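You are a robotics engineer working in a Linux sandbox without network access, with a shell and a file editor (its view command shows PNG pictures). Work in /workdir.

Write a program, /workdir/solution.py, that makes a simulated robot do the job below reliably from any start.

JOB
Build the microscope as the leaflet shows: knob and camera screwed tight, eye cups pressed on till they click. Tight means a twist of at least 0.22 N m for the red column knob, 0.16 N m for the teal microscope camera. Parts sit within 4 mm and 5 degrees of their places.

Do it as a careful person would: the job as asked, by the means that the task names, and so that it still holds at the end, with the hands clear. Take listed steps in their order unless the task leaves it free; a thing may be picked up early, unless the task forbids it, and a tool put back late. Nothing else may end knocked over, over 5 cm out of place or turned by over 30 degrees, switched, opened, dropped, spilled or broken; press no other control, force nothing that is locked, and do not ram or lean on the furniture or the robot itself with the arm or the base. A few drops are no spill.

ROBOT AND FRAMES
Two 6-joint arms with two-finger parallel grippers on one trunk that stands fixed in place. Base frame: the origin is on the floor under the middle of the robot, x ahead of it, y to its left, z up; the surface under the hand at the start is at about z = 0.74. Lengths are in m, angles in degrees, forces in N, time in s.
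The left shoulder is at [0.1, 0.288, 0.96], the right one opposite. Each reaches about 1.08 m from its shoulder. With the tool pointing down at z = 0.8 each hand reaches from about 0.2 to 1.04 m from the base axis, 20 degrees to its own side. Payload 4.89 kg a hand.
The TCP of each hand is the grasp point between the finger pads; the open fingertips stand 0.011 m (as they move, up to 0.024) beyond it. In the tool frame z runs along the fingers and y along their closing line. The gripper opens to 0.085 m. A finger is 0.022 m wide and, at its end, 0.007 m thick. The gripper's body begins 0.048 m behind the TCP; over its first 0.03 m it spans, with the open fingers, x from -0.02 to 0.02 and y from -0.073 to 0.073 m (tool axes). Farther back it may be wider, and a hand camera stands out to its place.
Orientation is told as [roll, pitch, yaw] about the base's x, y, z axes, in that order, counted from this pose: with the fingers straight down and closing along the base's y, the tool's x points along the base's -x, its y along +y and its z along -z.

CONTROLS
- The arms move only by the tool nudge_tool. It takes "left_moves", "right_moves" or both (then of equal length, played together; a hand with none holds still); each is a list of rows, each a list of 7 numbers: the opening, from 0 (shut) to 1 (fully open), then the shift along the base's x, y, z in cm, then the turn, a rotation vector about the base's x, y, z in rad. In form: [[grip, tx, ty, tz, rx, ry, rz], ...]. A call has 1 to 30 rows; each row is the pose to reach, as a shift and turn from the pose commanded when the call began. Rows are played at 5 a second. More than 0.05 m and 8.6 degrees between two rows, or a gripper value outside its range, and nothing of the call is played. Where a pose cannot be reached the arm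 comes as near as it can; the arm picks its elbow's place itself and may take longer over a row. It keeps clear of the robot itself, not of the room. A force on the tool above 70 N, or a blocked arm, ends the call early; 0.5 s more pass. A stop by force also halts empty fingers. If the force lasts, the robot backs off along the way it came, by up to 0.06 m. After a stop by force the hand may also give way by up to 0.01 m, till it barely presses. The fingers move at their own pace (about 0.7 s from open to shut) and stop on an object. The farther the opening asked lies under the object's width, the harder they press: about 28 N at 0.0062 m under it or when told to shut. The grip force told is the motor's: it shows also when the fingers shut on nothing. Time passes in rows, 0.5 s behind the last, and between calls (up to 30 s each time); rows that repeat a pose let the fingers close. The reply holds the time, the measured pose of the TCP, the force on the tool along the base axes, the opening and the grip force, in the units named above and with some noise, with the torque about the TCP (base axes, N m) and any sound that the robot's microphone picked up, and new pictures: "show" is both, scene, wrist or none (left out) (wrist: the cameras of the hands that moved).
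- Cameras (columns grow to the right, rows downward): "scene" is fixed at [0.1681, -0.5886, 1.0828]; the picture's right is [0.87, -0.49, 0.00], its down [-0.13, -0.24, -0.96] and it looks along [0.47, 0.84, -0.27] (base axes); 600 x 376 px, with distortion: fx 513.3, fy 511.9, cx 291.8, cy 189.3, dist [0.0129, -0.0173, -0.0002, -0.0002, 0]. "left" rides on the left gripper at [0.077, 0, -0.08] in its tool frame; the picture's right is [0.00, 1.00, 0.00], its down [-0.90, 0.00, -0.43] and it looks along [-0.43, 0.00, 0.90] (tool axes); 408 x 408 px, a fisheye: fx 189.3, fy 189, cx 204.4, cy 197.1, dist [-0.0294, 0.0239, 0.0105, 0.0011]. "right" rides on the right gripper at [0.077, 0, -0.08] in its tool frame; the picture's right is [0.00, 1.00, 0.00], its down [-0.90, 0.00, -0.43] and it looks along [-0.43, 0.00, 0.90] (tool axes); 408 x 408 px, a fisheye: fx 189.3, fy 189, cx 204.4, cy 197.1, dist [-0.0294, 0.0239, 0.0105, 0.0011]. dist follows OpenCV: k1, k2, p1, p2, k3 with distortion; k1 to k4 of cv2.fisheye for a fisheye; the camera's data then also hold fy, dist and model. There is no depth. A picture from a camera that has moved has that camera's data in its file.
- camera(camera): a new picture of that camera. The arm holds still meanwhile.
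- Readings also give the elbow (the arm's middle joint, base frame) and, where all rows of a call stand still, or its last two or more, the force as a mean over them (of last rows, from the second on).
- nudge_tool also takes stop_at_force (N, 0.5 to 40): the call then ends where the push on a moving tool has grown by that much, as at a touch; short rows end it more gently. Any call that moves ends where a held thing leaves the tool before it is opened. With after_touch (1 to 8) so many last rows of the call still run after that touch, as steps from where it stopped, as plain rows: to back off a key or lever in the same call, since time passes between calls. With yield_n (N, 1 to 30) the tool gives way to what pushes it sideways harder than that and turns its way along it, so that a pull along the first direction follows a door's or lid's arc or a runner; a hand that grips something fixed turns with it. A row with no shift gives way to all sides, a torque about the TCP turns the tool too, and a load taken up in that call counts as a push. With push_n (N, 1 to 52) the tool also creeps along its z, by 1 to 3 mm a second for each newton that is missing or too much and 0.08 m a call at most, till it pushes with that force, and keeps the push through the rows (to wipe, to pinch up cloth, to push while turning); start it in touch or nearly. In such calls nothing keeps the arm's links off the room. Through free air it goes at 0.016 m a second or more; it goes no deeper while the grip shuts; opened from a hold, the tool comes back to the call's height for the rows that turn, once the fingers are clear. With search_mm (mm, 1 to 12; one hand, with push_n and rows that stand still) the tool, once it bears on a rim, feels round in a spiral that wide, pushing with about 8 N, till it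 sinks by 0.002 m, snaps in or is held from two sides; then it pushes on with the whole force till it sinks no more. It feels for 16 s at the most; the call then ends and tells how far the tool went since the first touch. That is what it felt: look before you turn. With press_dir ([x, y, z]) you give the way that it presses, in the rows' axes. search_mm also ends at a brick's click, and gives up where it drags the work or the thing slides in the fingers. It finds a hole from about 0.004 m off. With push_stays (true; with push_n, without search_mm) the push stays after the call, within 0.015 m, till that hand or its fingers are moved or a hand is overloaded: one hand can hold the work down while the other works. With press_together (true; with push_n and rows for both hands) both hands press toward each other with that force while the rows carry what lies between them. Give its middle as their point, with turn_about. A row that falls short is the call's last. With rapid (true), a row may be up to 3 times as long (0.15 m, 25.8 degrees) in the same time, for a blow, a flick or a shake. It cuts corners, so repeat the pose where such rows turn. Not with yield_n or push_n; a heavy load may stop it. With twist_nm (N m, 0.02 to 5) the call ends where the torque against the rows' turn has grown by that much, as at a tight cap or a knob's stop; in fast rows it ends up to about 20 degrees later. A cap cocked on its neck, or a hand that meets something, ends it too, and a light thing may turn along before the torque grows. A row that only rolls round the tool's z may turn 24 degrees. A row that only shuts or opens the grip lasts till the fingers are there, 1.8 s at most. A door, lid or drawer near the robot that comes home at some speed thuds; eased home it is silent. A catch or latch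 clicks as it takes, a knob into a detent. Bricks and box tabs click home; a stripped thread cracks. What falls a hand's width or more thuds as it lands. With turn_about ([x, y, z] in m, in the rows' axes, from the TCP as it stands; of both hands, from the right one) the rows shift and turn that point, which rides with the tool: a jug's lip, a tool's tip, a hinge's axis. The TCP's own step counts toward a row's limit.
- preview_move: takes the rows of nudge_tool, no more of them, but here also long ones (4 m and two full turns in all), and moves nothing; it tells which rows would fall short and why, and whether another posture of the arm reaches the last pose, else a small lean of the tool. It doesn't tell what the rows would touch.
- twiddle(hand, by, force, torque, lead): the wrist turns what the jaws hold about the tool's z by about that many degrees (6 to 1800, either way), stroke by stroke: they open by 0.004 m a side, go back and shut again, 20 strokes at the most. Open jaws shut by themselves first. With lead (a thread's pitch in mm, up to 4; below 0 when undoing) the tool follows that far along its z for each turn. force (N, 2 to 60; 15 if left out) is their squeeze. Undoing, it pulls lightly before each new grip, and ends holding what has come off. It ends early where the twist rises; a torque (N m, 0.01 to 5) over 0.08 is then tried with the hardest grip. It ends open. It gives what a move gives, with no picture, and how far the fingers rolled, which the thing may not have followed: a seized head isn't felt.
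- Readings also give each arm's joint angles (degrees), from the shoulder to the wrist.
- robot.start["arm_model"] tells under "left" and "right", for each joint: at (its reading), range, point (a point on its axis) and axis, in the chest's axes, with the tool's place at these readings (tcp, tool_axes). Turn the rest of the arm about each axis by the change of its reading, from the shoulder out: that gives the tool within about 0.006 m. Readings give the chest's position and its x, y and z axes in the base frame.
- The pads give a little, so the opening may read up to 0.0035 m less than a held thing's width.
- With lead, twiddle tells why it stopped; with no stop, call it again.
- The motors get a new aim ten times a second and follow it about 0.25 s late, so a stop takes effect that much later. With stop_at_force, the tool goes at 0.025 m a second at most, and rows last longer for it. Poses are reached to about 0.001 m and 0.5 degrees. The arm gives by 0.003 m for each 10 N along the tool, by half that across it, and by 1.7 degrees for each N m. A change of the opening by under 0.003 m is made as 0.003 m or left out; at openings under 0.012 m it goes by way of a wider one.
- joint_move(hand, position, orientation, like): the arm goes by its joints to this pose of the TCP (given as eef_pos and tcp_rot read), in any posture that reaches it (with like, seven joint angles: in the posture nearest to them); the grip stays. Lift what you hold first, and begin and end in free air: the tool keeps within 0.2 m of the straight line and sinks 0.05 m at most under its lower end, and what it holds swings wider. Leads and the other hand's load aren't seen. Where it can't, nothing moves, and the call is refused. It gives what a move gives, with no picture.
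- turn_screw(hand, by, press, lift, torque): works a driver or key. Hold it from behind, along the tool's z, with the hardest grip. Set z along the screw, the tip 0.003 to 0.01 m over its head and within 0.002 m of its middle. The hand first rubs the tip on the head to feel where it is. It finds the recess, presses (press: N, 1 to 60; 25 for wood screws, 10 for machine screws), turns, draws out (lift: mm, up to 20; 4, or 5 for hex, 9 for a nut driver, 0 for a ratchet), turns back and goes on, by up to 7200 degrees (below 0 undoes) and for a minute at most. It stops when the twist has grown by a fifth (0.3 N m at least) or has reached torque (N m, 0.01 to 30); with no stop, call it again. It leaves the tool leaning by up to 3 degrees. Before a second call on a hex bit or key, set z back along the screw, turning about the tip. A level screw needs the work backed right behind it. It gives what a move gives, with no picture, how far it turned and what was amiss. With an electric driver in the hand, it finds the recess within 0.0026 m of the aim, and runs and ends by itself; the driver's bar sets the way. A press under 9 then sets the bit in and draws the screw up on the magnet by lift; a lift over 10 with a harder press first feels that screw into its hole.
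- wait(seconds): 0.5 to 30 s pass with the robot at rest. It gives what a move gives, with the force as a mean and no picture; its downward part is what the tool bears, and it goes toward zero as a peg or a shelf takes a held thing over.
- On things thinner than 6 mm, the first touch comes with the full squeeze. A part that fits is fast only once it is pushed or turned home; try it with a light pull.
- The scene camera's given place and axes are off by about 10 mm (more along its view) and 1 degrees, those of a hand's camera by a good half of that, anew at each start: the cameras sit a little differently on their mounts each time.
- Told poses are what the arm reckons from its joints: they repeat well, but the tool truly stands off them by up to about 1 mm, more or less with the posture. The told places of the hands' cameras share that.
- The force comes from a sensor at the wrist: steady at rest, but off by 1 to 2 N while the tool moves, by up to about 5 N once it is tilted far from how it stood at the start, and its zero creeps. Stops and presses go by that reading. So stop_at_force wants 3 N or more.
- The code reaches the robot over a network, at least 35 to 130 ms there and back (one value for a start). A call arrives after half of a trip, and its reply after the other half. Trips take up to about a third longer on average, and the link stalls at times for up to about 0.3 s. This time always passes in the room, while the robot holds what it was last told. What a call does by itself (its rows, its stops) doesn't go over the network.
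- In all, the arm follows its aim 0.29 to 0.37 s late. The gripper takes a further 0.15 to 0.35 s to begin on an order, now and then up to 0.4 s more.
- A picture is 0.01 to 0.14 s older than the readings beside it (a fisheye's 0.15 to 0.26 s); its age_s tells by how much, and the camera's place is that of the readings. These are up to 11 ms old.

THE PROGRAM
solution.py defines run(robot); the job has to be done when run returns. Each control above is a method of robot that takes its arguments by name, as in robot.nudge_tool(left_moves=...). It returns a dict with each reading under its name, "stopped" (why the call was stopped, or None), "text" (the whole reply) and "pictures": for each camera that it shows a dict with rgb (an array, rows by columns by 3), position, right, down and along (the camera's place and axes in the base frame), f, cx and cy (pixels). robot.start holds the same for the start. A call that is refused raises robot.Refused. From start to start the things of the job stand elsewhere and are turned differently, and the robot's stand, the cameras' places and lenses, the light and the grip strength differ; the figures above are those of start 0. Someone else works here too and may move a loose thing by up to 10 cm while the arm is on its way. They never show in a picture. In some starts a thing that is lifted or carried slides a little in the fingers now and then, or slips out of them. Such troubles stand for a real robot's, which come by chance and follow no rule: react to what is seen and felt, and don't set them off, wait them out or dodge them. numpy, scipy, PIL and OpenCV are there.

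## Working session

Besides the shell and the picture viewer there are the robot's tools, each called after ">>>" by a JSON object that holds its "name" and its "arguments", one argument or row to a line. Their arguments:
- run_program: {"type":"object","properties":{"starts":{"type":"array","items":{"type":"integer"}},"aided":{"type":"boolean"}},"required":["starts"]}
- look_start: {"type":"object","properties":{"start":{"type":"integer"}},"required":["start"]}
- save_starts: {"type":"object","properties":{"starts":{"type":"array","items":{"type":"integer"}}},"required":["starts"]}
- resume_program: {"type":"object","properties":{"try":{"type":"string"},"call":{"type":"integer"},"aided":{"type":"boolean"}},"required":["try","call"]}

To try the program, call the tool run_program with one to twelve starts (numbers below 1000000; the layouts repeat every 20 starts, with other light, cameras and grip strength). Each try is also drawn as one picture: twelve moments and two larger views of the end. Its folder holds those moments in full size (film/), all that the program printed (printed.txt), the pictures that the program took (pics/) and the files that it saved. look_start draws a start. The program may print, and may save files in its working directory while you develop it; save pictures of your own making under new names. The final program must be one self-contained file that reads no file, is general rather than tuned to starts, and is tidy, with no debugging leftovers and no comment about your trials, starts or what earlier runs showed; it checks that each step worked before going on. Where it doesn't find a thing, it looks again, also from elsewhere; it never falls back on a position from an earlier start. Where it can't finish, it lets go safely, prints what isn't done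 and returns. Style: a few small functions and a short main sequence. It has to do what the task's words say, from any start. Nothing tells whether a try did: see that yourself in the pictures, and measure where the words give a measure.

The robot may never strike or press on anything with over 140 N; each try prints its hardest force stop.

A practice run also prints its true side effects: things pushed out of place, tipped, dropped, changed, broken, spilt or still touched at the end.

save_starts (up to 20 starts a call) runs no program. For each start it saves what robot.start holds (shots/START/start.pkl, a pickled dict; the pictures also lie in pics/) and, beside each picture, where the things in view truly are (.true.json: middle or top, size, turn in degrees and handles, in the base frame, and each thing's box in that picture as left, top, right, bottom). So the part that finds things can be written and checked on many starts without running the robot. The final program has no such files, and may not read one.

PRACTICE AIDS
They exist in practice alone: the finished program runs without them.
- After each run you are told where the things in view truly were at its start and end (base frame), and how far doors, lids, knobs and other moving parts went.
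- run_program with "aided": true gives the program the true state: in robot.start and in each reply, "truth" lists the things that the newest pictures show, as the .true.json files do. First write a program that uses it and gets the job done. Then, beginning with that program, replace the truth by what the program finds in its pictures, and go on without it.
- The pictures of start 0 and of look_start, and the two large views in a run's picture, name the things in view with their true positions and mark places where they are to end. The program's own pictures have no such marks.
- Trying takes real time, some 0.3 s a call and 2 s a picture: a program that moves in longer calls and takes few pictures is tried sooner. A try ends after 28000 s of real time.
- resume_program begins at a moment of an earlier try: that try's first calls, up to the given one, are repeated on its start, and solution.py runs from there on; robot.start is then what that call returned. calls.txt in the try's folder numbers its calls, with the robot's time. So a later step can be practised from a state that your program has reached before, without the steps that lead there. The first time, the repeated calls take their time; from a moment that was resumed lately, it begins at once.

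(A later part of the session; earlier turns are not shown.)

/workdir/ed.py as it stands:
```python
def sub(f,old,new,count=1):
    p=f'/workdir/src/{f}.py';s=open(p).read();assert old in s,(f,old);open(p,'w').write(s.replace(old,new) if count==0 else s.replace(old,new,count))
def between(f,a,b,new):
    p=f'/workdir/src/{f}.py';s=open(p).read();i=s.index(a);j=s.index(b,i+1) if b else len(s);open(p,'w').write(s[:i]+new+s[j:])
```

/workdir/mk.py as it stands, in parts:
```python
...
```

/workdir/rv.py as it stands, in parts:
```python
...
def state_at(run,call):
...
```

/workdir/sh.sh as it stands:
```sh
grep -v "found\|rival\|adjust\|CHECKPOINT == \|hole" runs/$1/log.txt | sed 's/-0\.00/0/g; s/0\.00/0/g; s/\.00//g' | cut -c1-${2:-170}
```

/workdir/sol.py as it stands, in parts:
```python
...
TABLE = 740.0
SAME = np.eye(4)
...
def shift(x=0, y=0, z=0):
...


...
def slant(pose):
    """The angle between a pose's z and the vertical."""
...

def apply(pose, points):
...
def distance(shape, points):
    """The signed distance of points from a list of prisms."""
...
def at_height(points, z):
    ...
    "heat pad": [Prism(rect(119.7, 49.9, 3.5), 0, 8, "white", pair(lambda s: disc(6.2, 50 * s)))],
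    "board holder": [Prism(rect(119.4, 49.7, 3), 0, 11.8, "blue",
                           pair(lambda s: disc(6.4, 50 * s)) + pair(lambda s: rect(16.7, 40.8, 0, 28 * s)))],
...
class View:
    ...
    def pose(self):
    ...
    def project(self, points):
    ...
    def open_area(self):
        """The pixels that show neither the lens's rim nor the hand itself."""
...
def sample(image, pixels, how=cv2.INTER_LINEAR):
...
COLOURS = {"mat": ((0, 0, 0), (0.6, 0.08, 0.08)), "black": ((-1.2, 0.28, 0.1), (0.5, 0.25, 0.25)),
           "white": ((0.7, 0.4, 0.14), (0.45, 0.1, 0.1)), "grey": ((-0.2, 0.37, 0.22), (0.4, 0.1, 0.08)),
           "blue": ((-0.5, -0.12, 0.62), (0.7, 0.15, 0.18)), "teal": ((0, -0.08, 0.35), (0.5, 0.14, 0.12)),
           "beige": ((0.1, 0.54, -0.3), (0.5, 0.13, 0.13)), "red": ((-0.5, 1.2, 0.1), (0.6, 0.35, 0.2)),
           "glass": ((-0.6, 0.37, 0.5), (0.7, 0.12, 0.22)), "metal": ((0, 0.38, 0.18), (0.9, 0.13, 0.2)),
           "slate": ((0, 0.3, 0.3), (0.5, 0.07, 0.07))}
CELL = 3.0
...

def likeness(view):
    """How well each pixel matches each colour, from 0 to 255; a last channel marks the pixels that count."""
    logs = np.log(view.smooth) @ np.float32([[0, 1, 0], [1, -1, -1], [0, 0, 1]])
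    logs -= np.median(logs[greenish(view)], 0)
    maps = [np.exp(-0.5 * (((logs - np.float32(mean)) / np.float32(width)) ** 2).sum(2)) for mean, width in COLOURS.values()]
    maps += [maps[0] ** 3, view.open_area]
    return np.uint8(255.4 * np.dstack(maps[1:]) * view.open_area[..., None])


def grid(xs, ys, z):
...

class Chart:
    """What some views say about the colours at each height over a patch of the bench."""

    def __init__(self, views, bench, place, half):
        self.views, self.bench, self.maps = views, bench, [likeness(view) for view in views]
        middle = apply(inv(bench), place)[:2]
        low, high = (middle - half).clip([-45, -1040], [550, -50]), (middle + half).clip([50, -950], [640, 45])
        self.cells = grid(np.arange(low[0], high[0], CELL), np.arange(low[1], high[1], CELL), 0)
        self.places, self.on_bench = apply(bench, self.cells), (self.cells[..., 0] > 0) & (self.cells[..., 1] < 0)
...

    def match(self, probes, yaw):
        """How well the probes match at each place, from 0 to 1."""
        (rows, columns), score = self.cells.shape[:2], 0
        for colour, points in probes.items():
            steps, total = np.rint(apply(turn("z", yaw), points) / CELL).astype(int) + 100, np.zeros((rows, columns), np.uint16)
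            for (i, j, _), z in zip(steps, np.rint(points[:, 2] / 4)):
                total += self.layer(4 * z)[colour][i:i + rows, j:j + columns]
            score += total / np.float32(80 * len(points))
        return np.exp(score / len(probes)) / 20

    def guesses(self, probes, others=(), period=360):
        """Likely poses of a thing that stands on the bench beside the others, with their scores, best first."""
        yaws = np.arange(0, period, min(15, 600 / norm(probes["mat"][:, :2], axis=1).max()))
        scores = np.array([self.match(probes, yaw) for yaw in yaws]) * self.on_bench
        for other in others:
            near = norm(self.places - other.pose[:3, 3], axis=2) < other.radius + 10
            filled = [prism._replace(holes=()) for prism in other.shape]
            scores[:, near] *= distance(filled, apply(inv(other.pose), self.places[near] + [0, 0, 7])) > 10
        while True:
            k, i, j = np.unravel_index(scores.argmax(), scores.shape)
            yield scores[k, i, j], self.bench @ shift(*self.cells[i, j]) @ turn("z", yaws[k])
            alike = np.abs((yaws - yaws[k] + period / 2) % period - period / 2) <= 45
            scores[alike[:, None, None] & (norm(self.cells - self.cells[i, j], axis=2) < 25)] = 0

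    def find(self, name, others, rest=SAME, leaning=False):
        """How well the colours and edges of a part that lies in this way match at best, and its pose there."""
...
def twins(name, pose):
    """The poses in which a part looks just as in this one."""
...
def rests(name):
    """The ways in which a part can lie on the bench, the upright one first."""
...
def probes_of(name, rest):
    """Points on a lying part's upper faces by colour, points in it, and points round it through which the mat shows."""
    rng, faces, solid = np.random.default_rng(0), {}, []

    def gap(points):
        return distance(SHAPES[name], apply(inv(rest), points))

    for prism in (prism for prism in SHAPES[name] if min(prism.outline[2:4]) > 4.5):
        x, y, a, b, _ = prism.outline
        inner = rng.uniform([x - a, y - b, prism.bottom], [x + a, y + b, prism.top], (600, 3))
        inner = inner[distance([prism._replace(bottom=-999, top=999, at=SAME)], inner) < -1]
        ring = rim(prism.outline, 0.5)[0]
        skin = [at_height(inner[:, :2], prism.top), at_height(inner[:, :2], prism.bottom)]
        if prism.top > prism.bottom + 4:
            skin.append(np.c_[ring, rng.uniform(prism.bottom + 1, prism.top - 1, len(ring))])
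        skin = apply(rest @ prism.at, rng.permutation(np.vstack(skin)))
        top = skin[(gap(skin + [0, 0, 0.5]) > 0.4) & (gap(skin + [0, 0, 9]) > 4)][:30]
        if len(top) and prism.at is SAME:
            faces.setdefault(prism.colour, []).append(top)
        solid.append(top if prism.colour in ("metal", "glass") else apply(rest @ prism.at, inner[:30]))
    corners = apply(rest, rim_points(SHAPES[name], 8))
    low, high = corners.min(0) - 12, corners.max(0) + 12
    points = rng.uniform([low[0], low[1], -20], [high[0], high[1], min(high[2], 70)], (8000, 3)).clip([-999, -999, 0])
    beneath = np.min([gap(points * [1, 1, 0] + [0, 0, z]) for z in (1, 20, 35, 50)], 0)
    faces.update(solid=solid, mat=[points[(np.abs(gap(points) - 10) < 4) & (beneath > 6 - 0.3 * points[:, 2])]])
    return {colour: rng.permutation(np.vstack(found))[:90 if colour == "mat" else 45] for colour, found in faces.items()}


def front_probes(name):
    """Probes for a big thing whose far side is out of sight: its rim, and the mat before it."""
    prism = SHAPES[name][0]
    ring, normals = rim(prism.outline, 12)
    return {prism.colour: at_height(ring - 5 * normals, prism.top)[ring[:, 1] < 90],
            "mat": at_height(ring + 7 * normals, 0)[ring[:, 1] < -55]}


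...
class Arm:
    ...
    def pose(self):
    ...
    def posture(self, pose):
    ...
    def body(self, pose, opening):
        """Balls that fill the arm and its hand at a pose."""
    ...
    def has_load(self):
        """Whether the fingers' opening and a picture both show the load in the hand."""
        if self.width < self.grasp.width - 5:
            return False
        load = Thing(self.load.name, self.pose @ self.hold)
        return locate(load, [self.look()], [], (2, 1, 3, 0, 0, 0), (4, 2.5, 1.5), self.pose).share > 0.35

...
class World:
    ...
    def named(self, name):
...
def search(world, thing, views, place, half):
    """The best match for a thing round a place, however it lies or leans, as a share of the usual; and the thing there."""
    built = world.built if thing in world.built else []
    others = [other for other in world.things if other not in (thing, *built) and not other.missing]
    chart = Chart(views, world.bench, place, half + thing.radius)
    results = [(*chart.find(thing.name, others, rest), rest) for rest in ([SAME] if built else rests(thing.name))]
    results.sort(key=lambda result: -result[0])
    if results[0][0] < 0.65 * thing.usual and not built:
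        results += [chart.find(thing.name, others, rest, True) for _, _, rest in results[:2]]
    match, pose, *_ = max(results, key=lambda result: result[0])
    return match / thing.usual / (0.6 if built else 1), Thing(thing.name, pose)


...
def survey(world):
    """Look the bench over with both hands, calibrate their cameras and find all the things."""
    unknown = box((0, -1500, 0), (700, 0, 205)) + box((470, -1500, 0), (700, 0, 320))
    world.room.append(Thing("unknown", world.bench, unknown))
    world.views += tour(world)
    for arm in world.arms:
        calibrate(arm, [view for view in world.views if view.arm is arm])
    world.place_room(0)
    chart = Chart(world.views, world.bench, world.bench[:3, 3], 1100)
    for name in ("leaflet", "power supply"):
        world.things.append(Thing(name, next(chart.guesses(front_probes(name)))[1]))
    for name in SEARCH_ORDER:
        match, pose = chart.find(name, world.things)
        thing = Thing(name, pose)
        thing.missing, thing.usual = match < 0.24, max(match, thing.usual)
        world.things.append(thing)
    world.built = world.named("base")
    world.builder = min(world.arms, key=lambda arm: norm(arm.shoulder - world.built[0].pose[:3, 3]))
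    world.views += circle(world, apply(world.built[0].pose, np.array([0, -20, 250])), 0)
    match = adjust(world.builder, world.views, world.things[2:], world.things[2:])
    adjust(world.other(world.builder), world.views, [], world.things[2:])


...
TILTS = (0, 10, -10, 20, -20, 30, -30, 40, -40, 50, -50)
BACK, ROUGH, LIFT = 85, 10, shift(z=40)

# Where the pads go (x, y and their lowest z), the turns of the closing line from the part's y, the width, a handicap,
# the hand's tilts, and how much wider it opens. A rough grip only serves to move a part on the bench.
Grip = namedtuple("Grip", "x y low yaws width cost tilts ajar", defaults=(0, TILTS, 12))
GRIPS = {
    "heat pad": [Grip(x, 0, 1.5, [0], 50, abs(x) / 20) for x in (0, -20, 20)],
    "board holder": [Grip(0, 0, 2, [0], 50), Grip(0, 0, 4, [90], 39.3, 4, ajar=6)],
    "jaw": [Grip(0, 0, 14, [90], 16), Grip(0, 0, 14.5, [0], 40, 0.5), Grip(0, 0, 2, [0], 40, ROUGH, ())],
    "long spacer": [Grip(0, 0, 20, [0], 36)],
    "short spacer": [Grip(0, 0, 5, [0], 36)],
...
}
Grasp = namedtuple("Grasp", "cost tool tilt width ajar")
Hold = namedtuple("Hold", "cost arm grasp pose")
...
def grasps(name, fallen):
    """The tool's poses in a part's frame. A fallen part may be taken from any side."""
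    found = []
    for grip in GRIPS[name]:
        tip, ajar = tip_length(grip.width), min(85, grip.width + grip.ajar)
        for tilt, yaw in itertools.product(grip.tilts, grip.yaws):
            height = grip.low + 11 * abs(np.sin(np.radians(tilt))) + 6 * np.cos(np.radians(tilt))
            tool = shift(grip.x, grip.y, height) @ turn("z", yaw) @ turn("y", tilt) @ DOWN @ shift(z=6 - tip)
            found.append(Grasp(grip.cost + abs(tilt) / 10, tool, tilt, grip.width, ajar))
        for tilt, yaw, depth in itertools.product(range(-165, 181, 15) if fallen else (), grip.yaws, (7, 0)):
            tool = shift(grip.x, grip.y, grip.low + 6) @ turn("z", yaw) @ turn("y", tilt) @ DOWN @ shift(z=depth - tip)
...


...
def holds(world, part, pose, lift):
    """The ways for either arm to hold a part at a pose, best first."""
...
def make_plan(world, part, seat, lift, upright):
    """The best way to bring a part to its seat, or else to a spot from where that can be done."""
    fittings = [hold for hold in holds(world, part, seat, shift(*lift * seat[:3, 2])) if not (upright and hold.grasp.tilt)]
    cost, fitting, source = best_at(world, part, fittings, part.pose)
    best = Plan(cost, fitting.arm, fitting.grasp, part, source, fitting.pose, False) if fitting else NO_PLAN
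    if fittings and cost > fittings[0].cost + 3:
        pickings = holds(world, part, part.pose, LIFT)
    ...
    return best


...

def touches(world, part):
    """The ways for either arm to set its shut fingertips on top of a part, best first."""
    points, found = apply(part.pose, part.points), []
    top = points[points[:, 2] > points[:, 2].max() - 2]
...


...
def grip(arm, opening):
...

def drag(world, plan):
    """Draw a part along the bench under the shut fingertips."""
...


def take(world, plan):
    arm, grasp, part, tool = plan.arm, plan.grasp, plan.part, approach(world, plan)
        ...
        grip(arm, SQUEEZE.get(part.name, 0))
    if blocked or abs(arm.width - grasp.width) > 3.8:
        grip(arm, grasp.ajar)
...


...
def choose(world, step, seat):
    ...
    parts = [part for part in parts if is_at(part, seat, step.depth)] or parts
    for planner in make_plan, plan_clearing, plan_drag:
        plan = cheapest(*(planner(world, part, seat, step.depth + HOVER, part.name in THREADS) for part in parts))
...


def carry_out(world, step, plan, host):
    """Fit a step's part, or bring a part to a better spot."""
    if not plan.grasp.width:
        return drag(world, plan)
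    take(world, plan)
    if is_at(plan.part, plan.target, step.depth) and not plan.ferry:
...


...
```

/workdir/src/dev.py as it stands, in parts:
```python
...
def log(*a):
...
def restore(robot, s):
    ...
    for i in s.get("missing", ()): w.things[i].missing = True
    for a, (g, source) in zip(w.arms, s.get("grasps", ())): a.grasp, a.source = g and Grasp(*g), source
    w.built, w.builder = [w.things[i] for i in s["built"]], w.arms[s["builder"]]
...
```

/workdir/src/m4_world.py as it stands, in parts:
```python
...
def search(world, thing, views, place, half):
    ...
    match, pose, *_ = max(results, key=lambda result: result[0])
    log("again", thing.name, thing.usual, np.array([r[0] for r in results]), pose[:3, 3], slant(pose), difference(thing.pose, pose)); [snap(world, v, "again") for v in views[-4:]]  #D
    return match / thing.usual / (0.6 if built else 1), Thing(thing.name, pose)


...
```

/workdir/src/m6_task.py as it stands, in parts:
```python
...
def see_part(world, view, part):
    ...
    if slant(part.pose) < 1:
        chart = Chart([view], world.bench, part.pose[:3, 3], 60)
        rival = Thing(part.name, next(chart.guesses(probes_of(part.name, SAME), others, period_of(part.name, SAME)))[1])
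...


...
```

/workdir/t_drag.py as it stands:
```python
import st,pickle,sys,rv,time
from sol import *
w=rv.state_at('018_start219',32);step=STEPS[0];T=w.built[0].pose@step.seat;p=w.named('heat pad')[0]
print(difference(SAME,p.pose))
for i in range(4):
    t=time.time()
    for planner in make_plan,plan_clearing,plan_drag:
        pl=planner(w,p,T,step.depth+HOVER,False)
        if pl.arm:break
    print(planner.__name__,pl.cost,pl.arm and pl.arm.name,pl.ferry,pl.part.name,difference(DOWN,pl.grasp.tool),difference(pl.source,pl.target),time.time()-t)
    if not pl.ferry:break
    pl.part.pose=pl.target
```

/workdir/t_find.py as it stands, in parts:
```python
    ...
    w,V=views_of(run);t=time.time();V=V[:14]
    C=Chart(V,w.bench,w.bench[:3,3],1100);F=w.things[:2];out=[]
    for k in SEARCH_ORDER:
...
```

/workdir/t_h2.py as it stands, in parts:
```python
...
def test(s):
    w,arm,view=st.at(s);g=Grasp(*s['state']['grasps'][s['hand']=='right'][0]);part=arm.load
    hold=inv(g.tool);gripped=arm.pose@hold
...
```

```bash
cd /workdir && export OMP_NUM_THREADS=1 OPENBLAS_NUM_THREADS=1 && python - <<'E'
from ed import *
sub('m2c_find','''def likeness(view):
    """How well each pixel matches each colour, from 0 to 255; a last channel marks the pixels that count."""''','''def likeness(view, grounds):
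    """How well each pixel matches each colour and the ground, from 0 to 255; a last channel marks the pixels that count."""''')
sub('m2c_find','''    maps = [np.exp(-0.5 * (((logs - np.float32(mean)) / np.float32(width)) ** 2).sum(2)) for mean, width in COLOURS.values()]
    maps += [maps[0] ** 3, view.open_area]
    return np.uint8(255.4 * np.dstack(maps[1:]) * view.open_area[..., None])
''','''    maps = {name: np.exp(-0.5 * (((logs - mean) / width) ** 2).sum(2)) for name, (mean, width) in COLOURS.items()}
    ground = np.max([maps[name] for name in grounds], 0) ** 3
    return np.uint8(255.4 * np.dstack([*maps.values(), ground, view.open_area]) * view.open_area[..., None])
''')
between('m2c_find','class Chart:','    def match(','''# A level surface that parts may lie on: its frame, two corners, and the colours that show round a part there.
Floor = namedtuple("Floor", "pose low high colours")


def mat_of(bench):
    return Floor(bench, np.array([0, -1000]), np.array([620, 0]), ["mat"])


def plate_of(base):
    return Floor(base @ shift(z=18), np.array([-90, -115]), np.array([90, 115]), ["mat", "grey"])


class Chart:
    """What some views say about the colours at each height over a patch of a floor."""

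    def __init__(self, views, floor, place, half):
        self.views, self.floor, self.maps = views, floor, [likeness(view, floor.colours) for view in views]
        middle = apply(inv(floor.pose), place)[:2]
        low, high = (middle - half).clip(floor.low - 45, floor.high - 50), (middle + half).clip(floor.low + 50, floor.high + 45)
        self.cells = grid(np.arange(low[0], high[0], CELL), np.arange(low[1], high[1], CELL), 0)
        self.inside = ((self.cells[..., :2] > floor.low) & (self.cells[..., :2] < floor.high)).all(2)
        self.places, self.layers = apply(floor.pose, self.cells), {}
        self.weights = [np.float32((400 / norm(self.places - view.pose[:3, 3], axis=2)) ** 3) for view in views]

    def layer(self, z):
        """For each colour, for "solid" and for the "ground" behind: the log of its chance at this height, in 80ths."""
        if z not in self.layers:
            total = sum(weight[..., None] * sample(maps, view.project(self.places + [0, 0, z]))
                        for view, maps, weight in zip(self.views, self.maps, self.weights))
            *colours, ground = np.moveaxis(total[..., :-1] / (total[..., -1:] + 5), 2, 0)
            ground = np.where(self.inside, np.cbrt(ground), 0.5)
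            chances = dict(zip(COLOURS, colours), ground=ground, solid=1 - ground)
            self.layers[z] = {name: np.pad(np.uint8(80 * np.log(1 + 20 * chance)), 100) for name, chance in chances.items()}
        return self.layers[z]

''')
sub('m2c_find','that stands on the bench beside the others','that stands on the floor beside the others')
sub('m2c_find','probes["mat"]','probes["ground"]')
sub('m2c_find','* self.on_bench','* self.inside')
sub('m2c_find','self.places[near] + [0, 0, 7])) > 10','self.places[near] + [0, 0, 12])) > 10')
sub('m2c_find','yield scores[k, i, j], self.bench @','yield scores[k, i, j], self.floor.pose @')
sub('m2c_find','through which the mat shows','through which the ground shows')
sub('m2c_find','faces.update(solid=solid, mat=[','faces.update(solid=solid, ground=[')
sub('m2c_find','if colour == "mat" else 45','if colour == "ground" else 45')
sub('m2c_find','"mat": at_height(ring + 7','"ground": at_height(ring + 7')
between('m4_world','''    chart = Chart(views, world.bench, place, half + thing.radius)''','''    log("again"''','''    results, floors = [], [mat_of(world.bench)] + ([] if built else [plate_of(world.built[0].pose)])
    for chart in (Chart(views, floor, place, half + thing.radius) for floor in floors):
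        results += [(*chart.find(thing.name, others, rest), chart, rest) for rest in ([SAME] if built else rests(thing.name))]
        results.sort(key=lambda result: -result[0])
        if built or results[0][0] > 0.7 * thing.usual:
            break
    else:
        results += [chart.find(thing.name, others, rest, True) for _, _, chart, rest in results[:2]]
    match, pose, *_ = max(results, key=lambda result: result[0])
''')
sub('m4_world','Chart(world.views, world.bench, world.bench[:3, 3], 1100)','Chart(world.views, mat_of(world.bench), world.bench[:3, 3], 1100)')
sub('m6_task','Chart([view], world.bench, part.pose[:3, 3], 60)','Chart([view], mat_of(world.bench), part.pose[:3, 3], 60)')
E
python mk.py 17; sed -i 's/Chart(V,w.bench,/Chart(V,mat_of(w.bench),/' t_find.py; grep -n "slant(part.pose) < 1" src/m6_task.py; (python t_find.py 018_start200 018_start201 018_start202 018_start203 > /tmp/g0.txt & python t_find.py 018_start206 018_start216 018_start217 018_start219 > /tmp/g1.txt; wait); cat /tmp/g0.txt /tmp/g1.txt; grep found runs/018_start219/log.txt | awk '{printf "%s ", $0}' | sed 's/\[[^]]*\]//g; s/ *23 *49.1 found//g'
```

```text
26:    if slant(part.pose) < 1:
018_start200 base 41|heat 80|focu 57|ring 56|zoom 59|head 45|boar 64|knob 74|came 62|jaw 50|jaw 41|long 63|eyep 49|eyep 35|shor 57|adap 47|eye  44|eye  41 14
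018_start201 base 40|heat 80|focu 59|ring 59|zoom 50|head 31|boar 63|knob 71|came 47|jaw 57|jaw 54|long 52|eyep 34|eyep 29|shor 40|adap 33|eye  36|eye  36 14
018_start202 base 45|heat 75|focu 51|ring 56|zoom 53|head 37|boar 56|knob 71|came 60|jaw 53|jaw 40|long 46|eyep 43|eyep 43|shor 53|adap 51|eye  40|eye  24 14
018_start203 base 42|heat 79|focu 59|ring 63|zoom 46|head 36|boar 68|knob 74|came 46|jaw 63|jaw 58|long 59|eyep 45|eyep 45|shor 54|adap 49|eye  38|eye  38 14
383 MB
018_start206 base 46|heat 69|focu 59|ring 62|zoom 52|head 39|boar 67|knob 75|came 58|jaw 58|jaw 57|long 60|eyep 48|eyep 41|shor 54|adap 51|eye  44|eye  43 14
018_start216 base 43|heat 68|focu 56|ring 56|zoom 56|head 42|boar 65|knob 74|came 57|jaw 47|jaw 37|long 50|eyep 46|eyep 44|shor 57|adap 44|eye  47|eye  40 14
018_start217 base 35|heat 72|focu 52|ring 50|zoom 38|head 40|boar 49|knob 74|came 47|jaw 46|jaw 45|long 54|eyep 42|eyep 41|shor 57|adap 40|eye  40|eye  39 14
018_start219 base 38|heat 57|focu 50|ring 50|zoom 55|head 42|boar 60|knob 77|came 54|jaw 55|jaw 46|long 53|eyep 42|eyep 36|shor 57|adap 42|eye  42|eye  41 14
386 MB
 base 0.39 heat pad 0.57 focus arm 0.47 ring light 0.48 zoom body 0.56 head 0.42 board holder 0.55 knob 0.75 camera 0.56 jaw 0.58 jaw 0.48 long spacer 0.50 eyepiece 0.42 eyepiece 0.35 short spacer 0.58 adapter 0.36 eye cup 0.44 eye cup 0.44  
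```

```bash
cd /workdir && export OMP_NUM_THREADS=1 OPENBLAS_NUM_THREADS=1 && python - <<'E'
from ed import *
sub('m2c_find','''    maps = {name: np.exp(-0.5 * (((logs - mean) / width) ** 2).sum(2)) for name, (mean, width) in COLOURS.items()}
''','''    maps = {name: np.exp(-0.5 * (((logs - np.float32(mean)) / np.float32(width)) ** 2).sum(2))
            for name, (mean, width) in COLOURS.items()}
''')
sub('m6_task','    if slant(part.pose) < 1:','    if slant(part.pose) < 1 and part.pose[2, 3] < TABLE + 1:')
E
python mk.py 1 018_start219:32
```

```text
(no output)
```

>>> {"name": "resume_program", "arguments": {
  "try": "018_start219",
  "call": 32
}}

```text
start 219: the program ran to its end; ended at 480 s after 123 calls; force stops 0; side effects: none; picture: runs/019_start219/film.png
truly, at the start (base frame, m): microscope base middle [0.766, 0.245, 0.84], turned -94.0 degrees; white heat pad middle [1.034, -0.012, 0.744], turned -75.0 degrees; blue board holder middle [0.578, 0.39, 0.746], turned 116.0 degrees; beige jaw middle [0.631, 0.547, 0.752], turned 36.0 degrees; beige jaw middle [0.623, 0.279, 0.752], turned -8.0 degrees; long spacer middle [0.54, 0.224, 0.76], turned -45.0 degrees; ring light middle [0.81, 0.55, 0.754], turned -21.0 degrees; focus arm middle [0.737, 0.393, 0.765], turned -89.0 degrees; short spacer middle [0.639, -0.102, 0.751], turned -83.0 degrees; zoom body middle [0.69, 0.059, 0.782], turned -111.0 degrees; binocular head middle [0.811, -0.058, 0.77], turned 85.0 degrees; eyepiece middle [0.825, -0.169, 0.764], turned 61.0 degrees; eyepiece middle [0.695, -0.1, 0.764], turned 63.0 degrees; camera adapter middle [0.603, 0.215, 0.761], turned -18.0 degrees; red column knob middle [0.608, 0.134, 0.748], turned -7.0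 degrees; rubber eye cup middle [0.833, 0.045, 0.747], turned 47.0 degrees
truly, at the end (base frame, m): microscope base middle [0.766, 0.245, 0.84], turned -94.0 degrees; white heat pad middle [1.098, 0.041, 0.744], turned -86.0 degrees; blue board holder middle [0.578, 0.39, 0.746], turned 116.0 degrees; beige jaw middle [0.623, 0.279, 0.752], turned -8.0 degrees; long spacer middle [0.54, 0.224, 0.76], turned -45.0 degrees; ring light middle [0.81, 0.55, 0.754], turned -21.0 degrees; focus arm middle [0.737, 0.393, 0.765], turned -89.0 degrees; short spacer middle [0.639, -0.102, 0.751], turned -83.0 degrees; zoom body middle [0.69, 0.059, 0.782], turned -111.0 degrees; binocular head middle [0.811, -0.059, 0.77], turned 84.0 degrees; eyepiece middle [0.825, -0.169, 0.764], turned 61.0 degrees; eyepiece middle [0.695, -0.1, 0.764], turned 63.0 degrees; camera adapter middle [0.603, 0.215, 0.761], turned -18.0 degrees; red column knob middle [0.608, 0.134, 0.748], turned -7.0 degrees; rubber eye cup middle [0.833, 0.045, 0.747], turned 47.0 degrees; rubber eye cup middle [0.536, -0.088, 0.747], turned -177.0 degrees
Traceback (most recent call last):
  File "solution.py", line 1660, in dev_run
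    body(_R, world)
    ~~~~^^^^^^^^^^^
  File "solution.py", line 1674, in body
    build(world, step)
    ~~~~~^^^^^^^^^^^^^
  File "solution.py", line 1563, in build
    plan = choose(world, step, host.pose @ step.seat)
  File "solution.py", line 1521, in choose
    raise Defeat(f"the {step.part} is out of reach")
<run_path>.Defeat: the heat pad is out of reach

calls 155 cpu 79 MB 191
```

```bash
cd /workdir && bash sh.sh 019_start219 220 | head -50
```

```text
  32   86.1 CHECKPOINT ==== heat pad
  32   86.1 plan 5.02 left heat pad [28.67 21.49 32.92 -29.15 38.36 70.36] 0 FERRY 0 0
  34   97.9 before grasp 0.57 [0.05 0.54 0 0 0 -0.33]
  37  104.9 touch [0.02 0.58 0.68 0.07 0.10 -0.10] [-1 -0.70 1.20 0.06 -0.09 0.11]
  38  111.0 dragged [-65.18 -112.12 -2.82 0.07 -0.10 -0.10] [-0.90 -1.10 -0.20 0.09 -0.09 0.15] 
  39  112.5 CHECKPOINT ==== heat pad
  48  135.9 again heat pad 0.40 [0.70 0.19] [1034.83 -12.46 740] 0 [64.93 112.06 0 0 0 -0.27]
  48  135.9 plan 4.87 left heat pad [28.63 21.50 32.92 -29.25 38.31 70.61] 0 FERRY 0 0
  50  147.7 before grasp 0.67 [0.45 0.95 0 0 0 -0.06]
  53  154.6 touch [0.49 -0.17 0.48 -0.14 0.20 0.32] [-1.80 -0.60 1.40 0.03 -0.13 0.08]
  54  160.7 dragged [-65.11 -112.87 -3.42 -0.21 0.20 0.25] [-1.20 -0.30 0.20 -0.01 -0.08 0.07] 
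  55  162.2 CHECKPOINT ==== heat pad
  64  185.6 again heat pad 0.40 [0.70 0.12] [1034.66 -12.44 740] 0 [64.83 112.61 0 0 0 -0.18]
  64  185.6 plan 4.75 right heat pad [28.60 21.51 32.92 -41 -31.40 -98.98] 0 FERRY 0 0
  67  205.1 before grasp 0.79 [2.02 -0.68 0 0 0 0.03]
  70  212.1 touch [0.65 0.22 0.78 -0.28 0.10 -0.21] [-0.30 1.20 0.60 -0.15 -0.09 -0.10]
  71  217.2 dragged [-99.55 0.42 -2.92 -0.21 -0.10 -0.14] [-0.30 1.70 0.80 -0.18 -0.02 -0.15] 
  72  218.7 CHECKPOINT ==== heat pad
  82  246.4 again heat pad 0.40 [0.67 0.25] [1035.25 -11.74 740] 0 [100.59 0.69 0 0 0 0.08]
  82  246.4 plan 6.24 left heat pad [28.61 21.51 32.92 -29.29 38.29 70.71] 0 FERRY 0 0
  84  260.1 before grasp 0.64 [0.27 0.63 0 0 0 0.01]
  87  266.9 touch [0.13 -0.36 0.58 0 0 0.09] [-0.70 -0.30 0.80 -0.02 -0.04 0.08]
  88  273.0 dragged [-64.97 -112.96 -3.42 0 0 0.09] [-1.10 -0.10 0.30 -0.02 -0.06 0.08] 
  89  274.4 CHECKPOINT ==== heat pad
  98  297.9 again heat pad 0.40 [0.69 0.19] [1035.47 -12.16 740] 0 [65.22 112.17 0 0 0 0.11]
  98  297.9 plan 8.08 left heat pad [28.63 21.50 32.92 -29.25 38.31 70.60] 0 FERRY 0 0
 100  309.4 before grasp 0.58 [0.19 1.04 0 0 0 -0.07]
 103  316.3 touch [0.10 0.03 0.78 0.28 -0.20 -0.04] [-1.50 -0.50 1.50 0.02 -0.10 0.11]
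 104  322.4 dragged [-64.80 -112.47 -3.32 0 0.10 -0.03] [-0.50 -1 1.30 0.08 0.11 0.16] 
 105  323.9 CHECKPOINT ==== heat pad
 114  347.4 again heat pad 0.40 [0.69 0.12] [1035.29 -12.16 740] 0 [64.82 112.58 0 0 0 -0.15]
 114  347.4 plan 11.08 left heat pad [28.61 21.51 32.92 -29.30 38.29 70.74] 0 FERRY 0 0
 116  360.0 before grasp 0.54 [0.50 0.92 0 0 0 0.01]
 119  366.9 touch [0.75 0.24 0.88 -0.14 -0.10 -0.05] [-1.20 -1.30 1.70 0.10 -0.02 0.20]
 120  372.9 dragged [-64.45 -112.26 -3.02 -0.21 0 -0.12] [-0.70 -0.70 0.90 0.07 0.04 0.14] 
 121  374.4 CHECKPOINT ==== heat pad
 130  397.9 again heat pad 0.40 [0.70 0.13] [1035.41 -12.19 740] 0 [65.12 112.55 0 0 0 0.09]
 130  397.9 plan 15.07 left heat pad [28.62 21.51 32.92 -29.27 38.30 70.66] 0 FERRY 0 0
 132  410.2 before grasp 0.63 [0.34 0.92 0 0 0 0]
 135  417.6 touch [0.32 0 -6.12 -0.07 -0.20 0.23] [-1.80 -0.80 1.30 0.06 -0.02 0.17]
 136  423.7 dragged [-63.98 -112 -7.42 0 0 0] [0.70 1.80 4.60 0.09 -0.06 0.07] 
 137  425.1 CHECKPOINT ==== heat pad
 146  448.6 again heat pad 0.40 [0.26 0.08 0.02 0.01 0.32 0.10] [1098.24 40.55 741.51] 1.71 [127.82 165.32 1.51 0.70 -1.56 -10.59]
 155  480.3 again heat pad 0.40 [0.33 0.08] [1099.57 40.63 740] 0 [129.15 165.41 0 0 0 -10.97]
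 155  480.3 Traceback (most recent call last):
  File "solution.py", line 1660, in dev_run
    body(_R, world)
    ~~~~^^^^^^^^^^^
  File "solution.py", line 1674, in body
    build(world, step)
```

```bash
cd /workdir && export OMP_NUM_THREADS=1 OPENBLAS_NUM_THREADS=1 && python - <<'E'
from ed import *
between('m5_plan','\n\ndef touches(',None,'')
between('m6_task','def drag(','def take(','')
sub('m6_task','''    if not plan.grasp.width:
        return drag(world, plan)
''','')
sub('m6_task','for planner in make_plan, plan_clearing, plan_drag:','for planner in make_plan, plan_clearing:')
between('m5_plan','# Where the pads go','    "board holder"','''# Where the pads go (x, y and their lowest z), the turns of the closing line from the part's y, the width, a handicap,
# the hand's tilts, how much wider it opens, and by how much the width may be off.
# A rough grip only serves to move a part on the bench.
Grip = namedtuple("Grip", "x y low yaws width cost tilts ajar play", defaults=(0, TILTS, 12, 3.8))
GRIPS = {
    "heat pad": [Grip(x, 0, 1.5, [0], 50, abs(x) / 20) for x in (0, -20, 20)]
    + [Grip(x, 0, 1.5, [-30, 30], 62, ROUGH + abs(x) / 20, ajar=20, play=15) for x in (0, -30, 30)],
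''')
sub('m5_plan','"cost tool tilt width ajar")','"cost tool tilt width ajar play")')
sub('m5_plan','tool, tilt, grip.width, ajar))','tool, tilt, grip.width, ajar, grip.play))',0)
sub('m5_plan','''    fittings = [hold for hold in holds(world, part, seat, shift(*lift * seat[:3, 2])) if not (upright and hold.grasp.tilt)]
''','''    fittings = [hold for hold in holds(world, part, seat, shift(*lift * seat[:3, 2]))
                if hold.grasp.cost < ROUGH and not (upright and hold.grasp.tilt)]
''')
sub('m6_task','abs(arm.width - grasp.width) > 3.8','abs(arm.width - grasp.width) > grasp.play')
sub('m3_arm','self.width < self.grasp.width - 5','self.width < self.grasp.width - self.grasp.play - 1')
sub('dev','g and Grasp(*g), source','g and Grasp(*(*g, 3.8)[:6]), source')
E
sed -i 's/,plan_drag//' t_gap.py t_drag.py; sed -i "s/Grasp(\*s\['state'\]\['grasps'\]\[s\['hand'\]=='right'\]\[0\])/Grasp(*(*s['state']['grasps'][s['hand']=='right'][0],3.8)[:6])/" t_h2.py; python mk.py 1 018_start219:32; python t_drag.py; cat > t.py <<'E'
import st,rv
from sol import *
w=rv.state_at('018_start219',32);p=w.named('heat pad')[0];out=[]
for a in w.arms:
  for g in grasps(p.name,False):
    for P in twins(p.name,p.pose):
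        tool=P@g.tool;q=a.posture(tool);s=max(np.hypot(*a.posture(T)[1:3]) for T in (tool,LIFT@tool,tool@shift(z=-BACK)))
        if s<830:
            B=np.vstack([a.body(t,g.ajar) for t in (tool,tool@shift(z=-BACK),LIFT@tool)]);n=len(B)//3
            d=min(((D:=distance(t.shape,apply(inv(t.pose),B[:,:3]))-B[:,3]).min().round(1),t.name,int(D.argmin()%n),int(D.argmin()//n)) for t in w.things+w.room[1:] if t is not p)
            out.append((round(s),*d,a.name,g.tilt,g.width,g.cost,q.round()))
for o in sorted(out,key=lambda o:o[0]):print(*o)
E
python t.py
```

```text
[1034.9   -11.94  740.      0.      0.    105.55]
795 -54.0 base 20 0 left -50 62 16.5 [  -9.  787. -112.  -44.  -26.  -25.]
795 -54.0 base 20 0 left 50 62 16.5 [  -9.  787. -112.  -44.  -26.  155.]
808 -54.8 base 20 0 left -40 62 15.5 [-10. 805. -69. -35. -21. -28.]
808 -54.8 base 20 0 left 40 62 15.5 [-10. 805. -69. -35. -21. 152.]
813 -58.6 base 19 0 left 50 62 15.0 [ -11.  805. -113.  -45.  -25.  157.]
813 -58.6 base 19 0 left -50 62 15.0 [ -11.  805. -113.  -45.  -25.  -23.]
826 -46.2 base 19 0 left 40 62 14.0 [-12. 823. -70. -35. -20. 154.]
826 -46.2 base 19 0 left -40 62 14.0 [-12. 823. -70. -35. -20. -26.]Traceback (most recent call last):
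  File "/workdir/t_drag.py", line 10, in <module>
    print(planner.__name__,pl.cost,pl.arm and pl.arm.name,pl.ferry,pl.part.name,difference(DOWN,pl.grasp.tool),difference(pl.source,pl.target),time.time()-t)
                                                                   ^^^^^^^^^^^^
AttributeError: 'NoneType' object has no attribute 'name'
```

```bash
cd /workdir; ls; wc -l src/*.py; cat mk.py
```

```text
M.npy
a.txt
an.py
an2.py
an3.py
ba.py
bench0.py
build.sh
cal.json
cal2.py
ed.py
fake.py
fit3.py
fit4.py
g.py
geo.py
leaf.py
lib0.py
load.py
mk.py
mkworlds.py
mounts.pkl
mounts2.pkl
ortho.py
pics
pm.json
pm.py
runs
rv.py
sh.sh
shots
smoke.py
sol.py
solution.py
src
src_old
st.py
start0
t.py
t1.py
t2.py
t3.py
t_adj.py
t_again.py
t_arm.py
t_col.py
t_dbg.py
t_drag.py
t_fall.py
t_find.py
t_gap.py
t_gap2.py
t_h2.py
t_hold.py
t_lean.py
t_lean2.py
t_obs.py
t_plan.py
t_sl.py
t_v.py
t_ver.py
t_why.py
top.py
tr.py
v
vw.py
wall.py
worlds.pkl
   21 src/d_cam.py
   22 src/d_common.py
   62 src/d_drop.py
   30 src/d_exp.py
   12 src/d_main.py
   20 src/d_room.py
   51 src/d_survey.py
   70 src/dev.py
  119 src/m1_geo.py
   52 src/m1b_parts.py
   73 src/m2_view.py
  182 src/m2b_fit.py
  204 src/m2c_find.py
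  146 src/m3_arm.py
  215 src/m4_world.py
  183 src/m5_plan.py
  352 src/m6_task.py
   24 src/m7_main.py
 1838 total
"""python mk.py [last|final] [rundir:call ...] [main=file]"""
import sys,base64,re,os
M=sorted(f[:-3] for f in os.listdir('/workdir/src') if re.match(r'm\d.*\.py$',f))
M.sort(key=lambda m:m.split('_')[0])
src=''.join(open(f'/workdir/src/{m}.py').read() for m in M)
a=[x for x in sys.argv[1:] if '=' not in x];kw=dict(x.split('=') for x in sys.argv[1:] if '=' in x)
clean=''.join(l for l in src.splitlines(True) if not l.rstrip().endswith('#D'))
open('/workdir/sol.py','w').write(clean)
if a and a[0]=='final':
    open('/workdir/solution.py','w').write(clean);sys.exit()
last=int(a[0]) if a else 17
res=[]
for x in a[1:]:
    run,call=x.split(':')
    t=[float(l.split()[1]) for l in open(f'/workdir/runs/{run}/log.txt') if l.split()[:1]==[call] and 'CHECKPOINT' in l][0]
    res.append((t,int(call),base64.b64encode(open(f'/workdir/runs/{run}/state_{call}.pkl','rb').read())))
open('/workdir/solution.py','w').write(src+open('/workdir/src/dev.py').read()+f'LAST={last}\nRESUME={res!r}\n'+open(f"/workdir/src/{kw.get('main','d_main')}.py").read())
```

```bash
cd /workdir; cat src/m1_geo.py src/m1b_parts.py
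```

```text
"""Build the microscope of the leaflet. Lengths are in mm, angles in degrees, poses are 4 x 4 matrices."""
import contextlib
import functools
import itertools
from collections import namedtuple

import cv2
import numpy as np
from numpy.linalg import inv, norm
from scipy.optimize import least_squares
from scipy.spatial import ConvexHull
from scipy.spatial.transform import Rotation

TABLE = 740.0
SAME = np.eye(4)
DOWN = np.diag([-1.0, 1, -1, 1])


class Trouble(Exception):
    """Something did not work out, but may at another attempt."""


class Defeat(Exception):
    """The job cannot be finished."""


# ---------------------------------------------------------------- poses and solids

def shift(x=0, y=0, z=0):
    pose = np.eye(4)
    pose[:3, 3] = x, y, z
    return pose


def turn(axis, degrees):
    i, j = {"x": (1, 2), "y": (2, 0), "z": (0, 1)}[axis]
    pose = np.eye(4)
    pose[i, i] = pose[j, j] = np.cos(np.radians(degrees))
    pose[j, i] = np.sin(np.radians(degrees))
    pose[i, j] = -pose[j, i]
    return pose


def motion(six):
    """The pose of a shift and a rotation vector."""
    pose = shift(*six[:3])
    pose[:3, :3] = Rotation.from_rotvec(six[3:], degrees=True).as_matrix()
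    return pose


def difference(start, end):
    """The shift and the rotation vector from one pose to another, in the base's axes."""
    rotation = Rotation.from_matrix(end[:3, :3] @ start[:3, :3].T)
    return np.r_[end[:3, 3] - start[:3, 3], rotation.as_rotvec(degrees=True)]


def slant(pose):
    """The angle between a pose's z and the vertical."""
    return np.degrees(np.arccos(np.clip(pose[2, 2], -1, 1)))


def apply(pose, points):
    return points @ pose[:3, :3].T + pose[:3, 3]


def rect(width, depth, radius=0.0, x=0.0, y=0.0):
    return x, y, width / 2, depth / 2, radius


def disc(diameter, x=0.0, y=0.0):
    return rect(diameter, diameter, diameter / 2, x, y)


Prism = namedtuple("Prism", "outline bottom top colour holes at bevel", defaults=((), SAME, 0.0))


def outline_distance(outline, points):
    x, y, a, b, r = outline
    u, v = np.abs(points[..., 0] - x) - a + r, np.abs(points[..., 1] - y) - b + r
    return np.hypot(np.maximum(u, 0), np.maximum(v, 0)) + np.minimum(np.maximum(u, v), 0) - r


def distance(shape, points):
    """The signed distance of points from a list of prisms."""
    nearest = np.inf
    for prism in shape:
        local = apply(inv(prism.at), points)
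        side = outline_distance(prism.outline, local)
        for hole in prism.holes:
            side = np.maximum(side, -outline_distance(hole, local))
        end = np.maximum(prism.bottom - local[..., 2], local[..., 2] - prism.top)
        outside = np.hypot(np.maximum(side, 0), np.maximum(end, 0))
        nearest = np.minimum(nearest, outside + np.minimum(np.maximum(side, end), 0))
    return nearest


def rim(outline, step):
    """Points round an outline, and their outward normals."""
    x, y, a, b, r = outline
    points, normals = [], []
    for normal in np.array([[1.0, 0], [0, 1], [-1, 0], [0, -1]]):
        tangent = np.array([-normal[1], normal[0]])
        half = abs(tangent @ [a, b]) - r
        along = spread(-half, half, step)
        points.append(normal * [a, b] + np.outer(along, tangent))
        normals.append(np.tile(normal, (len(along), 1)))
        arc = spread(0, r * np.pi / 2, step) / max(r, 1e-9)
        normals.append(np.outer(np.cos(arc), normal) + np.outer(np.sin(arc), tangent))
        points.append((normal + tangent) * [a - r, b - r] + r * normals[-1])
    return np.vstack(points) + [x, y], np.vstack(normals)


def spread(low, high, step):
    count = int((high - low) / step + 0.5)
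    return low + (np.arange(count) + 0.5) / max(count, 1) * (high - low)


def at_height(points, z):
    return np.c_[points, np.full(len(points), z)]


# ---------------------------------------------------------------- the parts, each with z = 0 at its foot

def pair(make):
    return [make(1), make(-1)]


def side_knobs(diameter, y, z, inner, outer):
    return pair(lambda s: Prism(disc(diameter), inner, outer, "black", at=shift(0, y, z) @ turn("y", 90 * s), bevel=0.5))


def tube_mouth(side):
    return shift(31 * side, -28.6, 52.7) @ turn("x", 30)


SHAPES = {
    "base": [Prism(rect(170.2, 220.2, 14.7), 0, 18, "grey", bevel=1), Prism(rect(49.5, 49.5, 2, 0, 75), 18, 48, "grey"),
             Prism(rect(24.6, 24.6, 0.5, 0, 75), 48, 187.6, "metal"), Prism(disc(5.7, 0, 75), 187.6, 200, "metal"),
             *pair(lambda s: Prism(disc(5.4, 50 * s, -35), 18, 35, "metal"))],
    "heat pad": [Prism(rect(119.7, 49.9, 3.5), 0, 8, "white", pair(lambda s: disc(6.2, 50 * s)))],
    "board holder": [Prism(rect(119.4, 49.7, 3), 0, 11.8, "blue",
                           pair(lambda s: disc(6.4, 50 * s)) + pair(lambda s: rect(16.7, 40.8, 0, 28 * s)))],
    "jaw": [Prism(rect(15.5, 39.7), 0, 19, "beige"), Prism(rect(9.9, 39.7), 19, 24.8, "beige")],
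    "long spacer": [Prism(rect(35.8, 35.8, 3), 0, 40, "black", [rect(25.7, 25.7)])],
    "short spacer": [Prism(rect(35.8, 35.8, 3), 0, 22, "black", [rect(25.7, 25.7)])],
    "ring light": [Prism(rect(39.6, 39.6, 3, 0, 63), 0, 27.8, "black", [rect(25.4, 25.4, 0, 0, 63)]),
                   Prism(disc(72, 0, -47), 0, 11.3, "black", [disc(46.2, 0, -47)]),
                   Prism(rect(28.2, 64, 0, 0, 17), 0, 9, "black"), Prism(disc(8, 0, 14.7), 9, 9.1, "red")],
    "focus arm": [Prism(rect(55.8, 164, 4), 0, 18, "white", [rect(44.7, 48.7, 0, 0, -50), rect(25.5, 25.5, 0, 0, 60)]),
                  Prism(rect(44, 73.8, 4, 0, 45), 18, 50, "white", [rect(25.5, 25.5, 0, 0, 60)]),
                  *side_knobs(28.6, 26, 34, 22, 36.3)],
    "knob": [Prism(disc(33.5), 0, 16.5, "red", bevel=0.5)],
    "zoom body": [Prism(rect(52, 56, 3), 33, 74.3, "white", bevel=0.7), Prism(rect(35.8, 39.7), 74.3, 84, "metal"),
                  Prism(rect(43.6, 47.6), 14.3, 33, "black"), Prism(disc(36.3), 0, 14.3, "black"),
                  *side_knobs(24.6, 0, 54.3, 26, 34.6), *pair(lambda s: Prism(disc(14, 9 * s), 84, 84.1, "glass"))],
    "head": [Prism(rect(55.7, 63.9, 3, 0, 7.2), 0, 28.5, "white"),
             Prism(disc(29.6, 0, 23.3), 28.5, 52, "black", [disc(25, 0, 23.3)]),
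             *pair(lambda s: Prism(disc(29.6), -23.7, 0, "black", [disc(25)], tube_mouth(s))),
             *pair(lambda s: Prism(disc(34), -36, -23.7, "white", (), tube_mouth(s)))],
    "eyepiece": [Prism(disc(22.4), 0, 20, "metal"), Prism(disc(29.7), 20, 39.5, "black"),
                 Prism(disc(30), 33.7, 35.9, "metal"), Prism(disc(25.8), 39.5, 48.5, "black"),
                 Prism(disc(18), 48.5, 48.6, "glass")],
    "eye cup": [Prism(disc(33.8), 0, 14.8, "black", [disc(27.4)])],
    "adapter": [Prism(disc(22.5), 0, 20.5, "metal"), Prism(disc(30.3), 20.5, 37.3, "metal"),
                Prism(disc(22.7), 37.3, 43, "metal"), Prism(disc(15.6), 43, 43.1, "glass")],
    "camera": [Prism(rect(37.5, 37.5, 2), 6, 38, "teal", bevel=0.6), Prism(disc(31), 0, 6, "black")],
    "socket": [Prism(rect(14.5, 5), 38, 38.1, "black")],
    "leaflet": [Prism(rect(421, 190), 0, 2, "white"),
                Prism(rect(421, 2), 0, 335, "white", at=shift(0, -94) @ turn("x", -28.6))],
    "power supply": [Prism(rect(106, 180, 3), 0, 138, "slate")],
}
```

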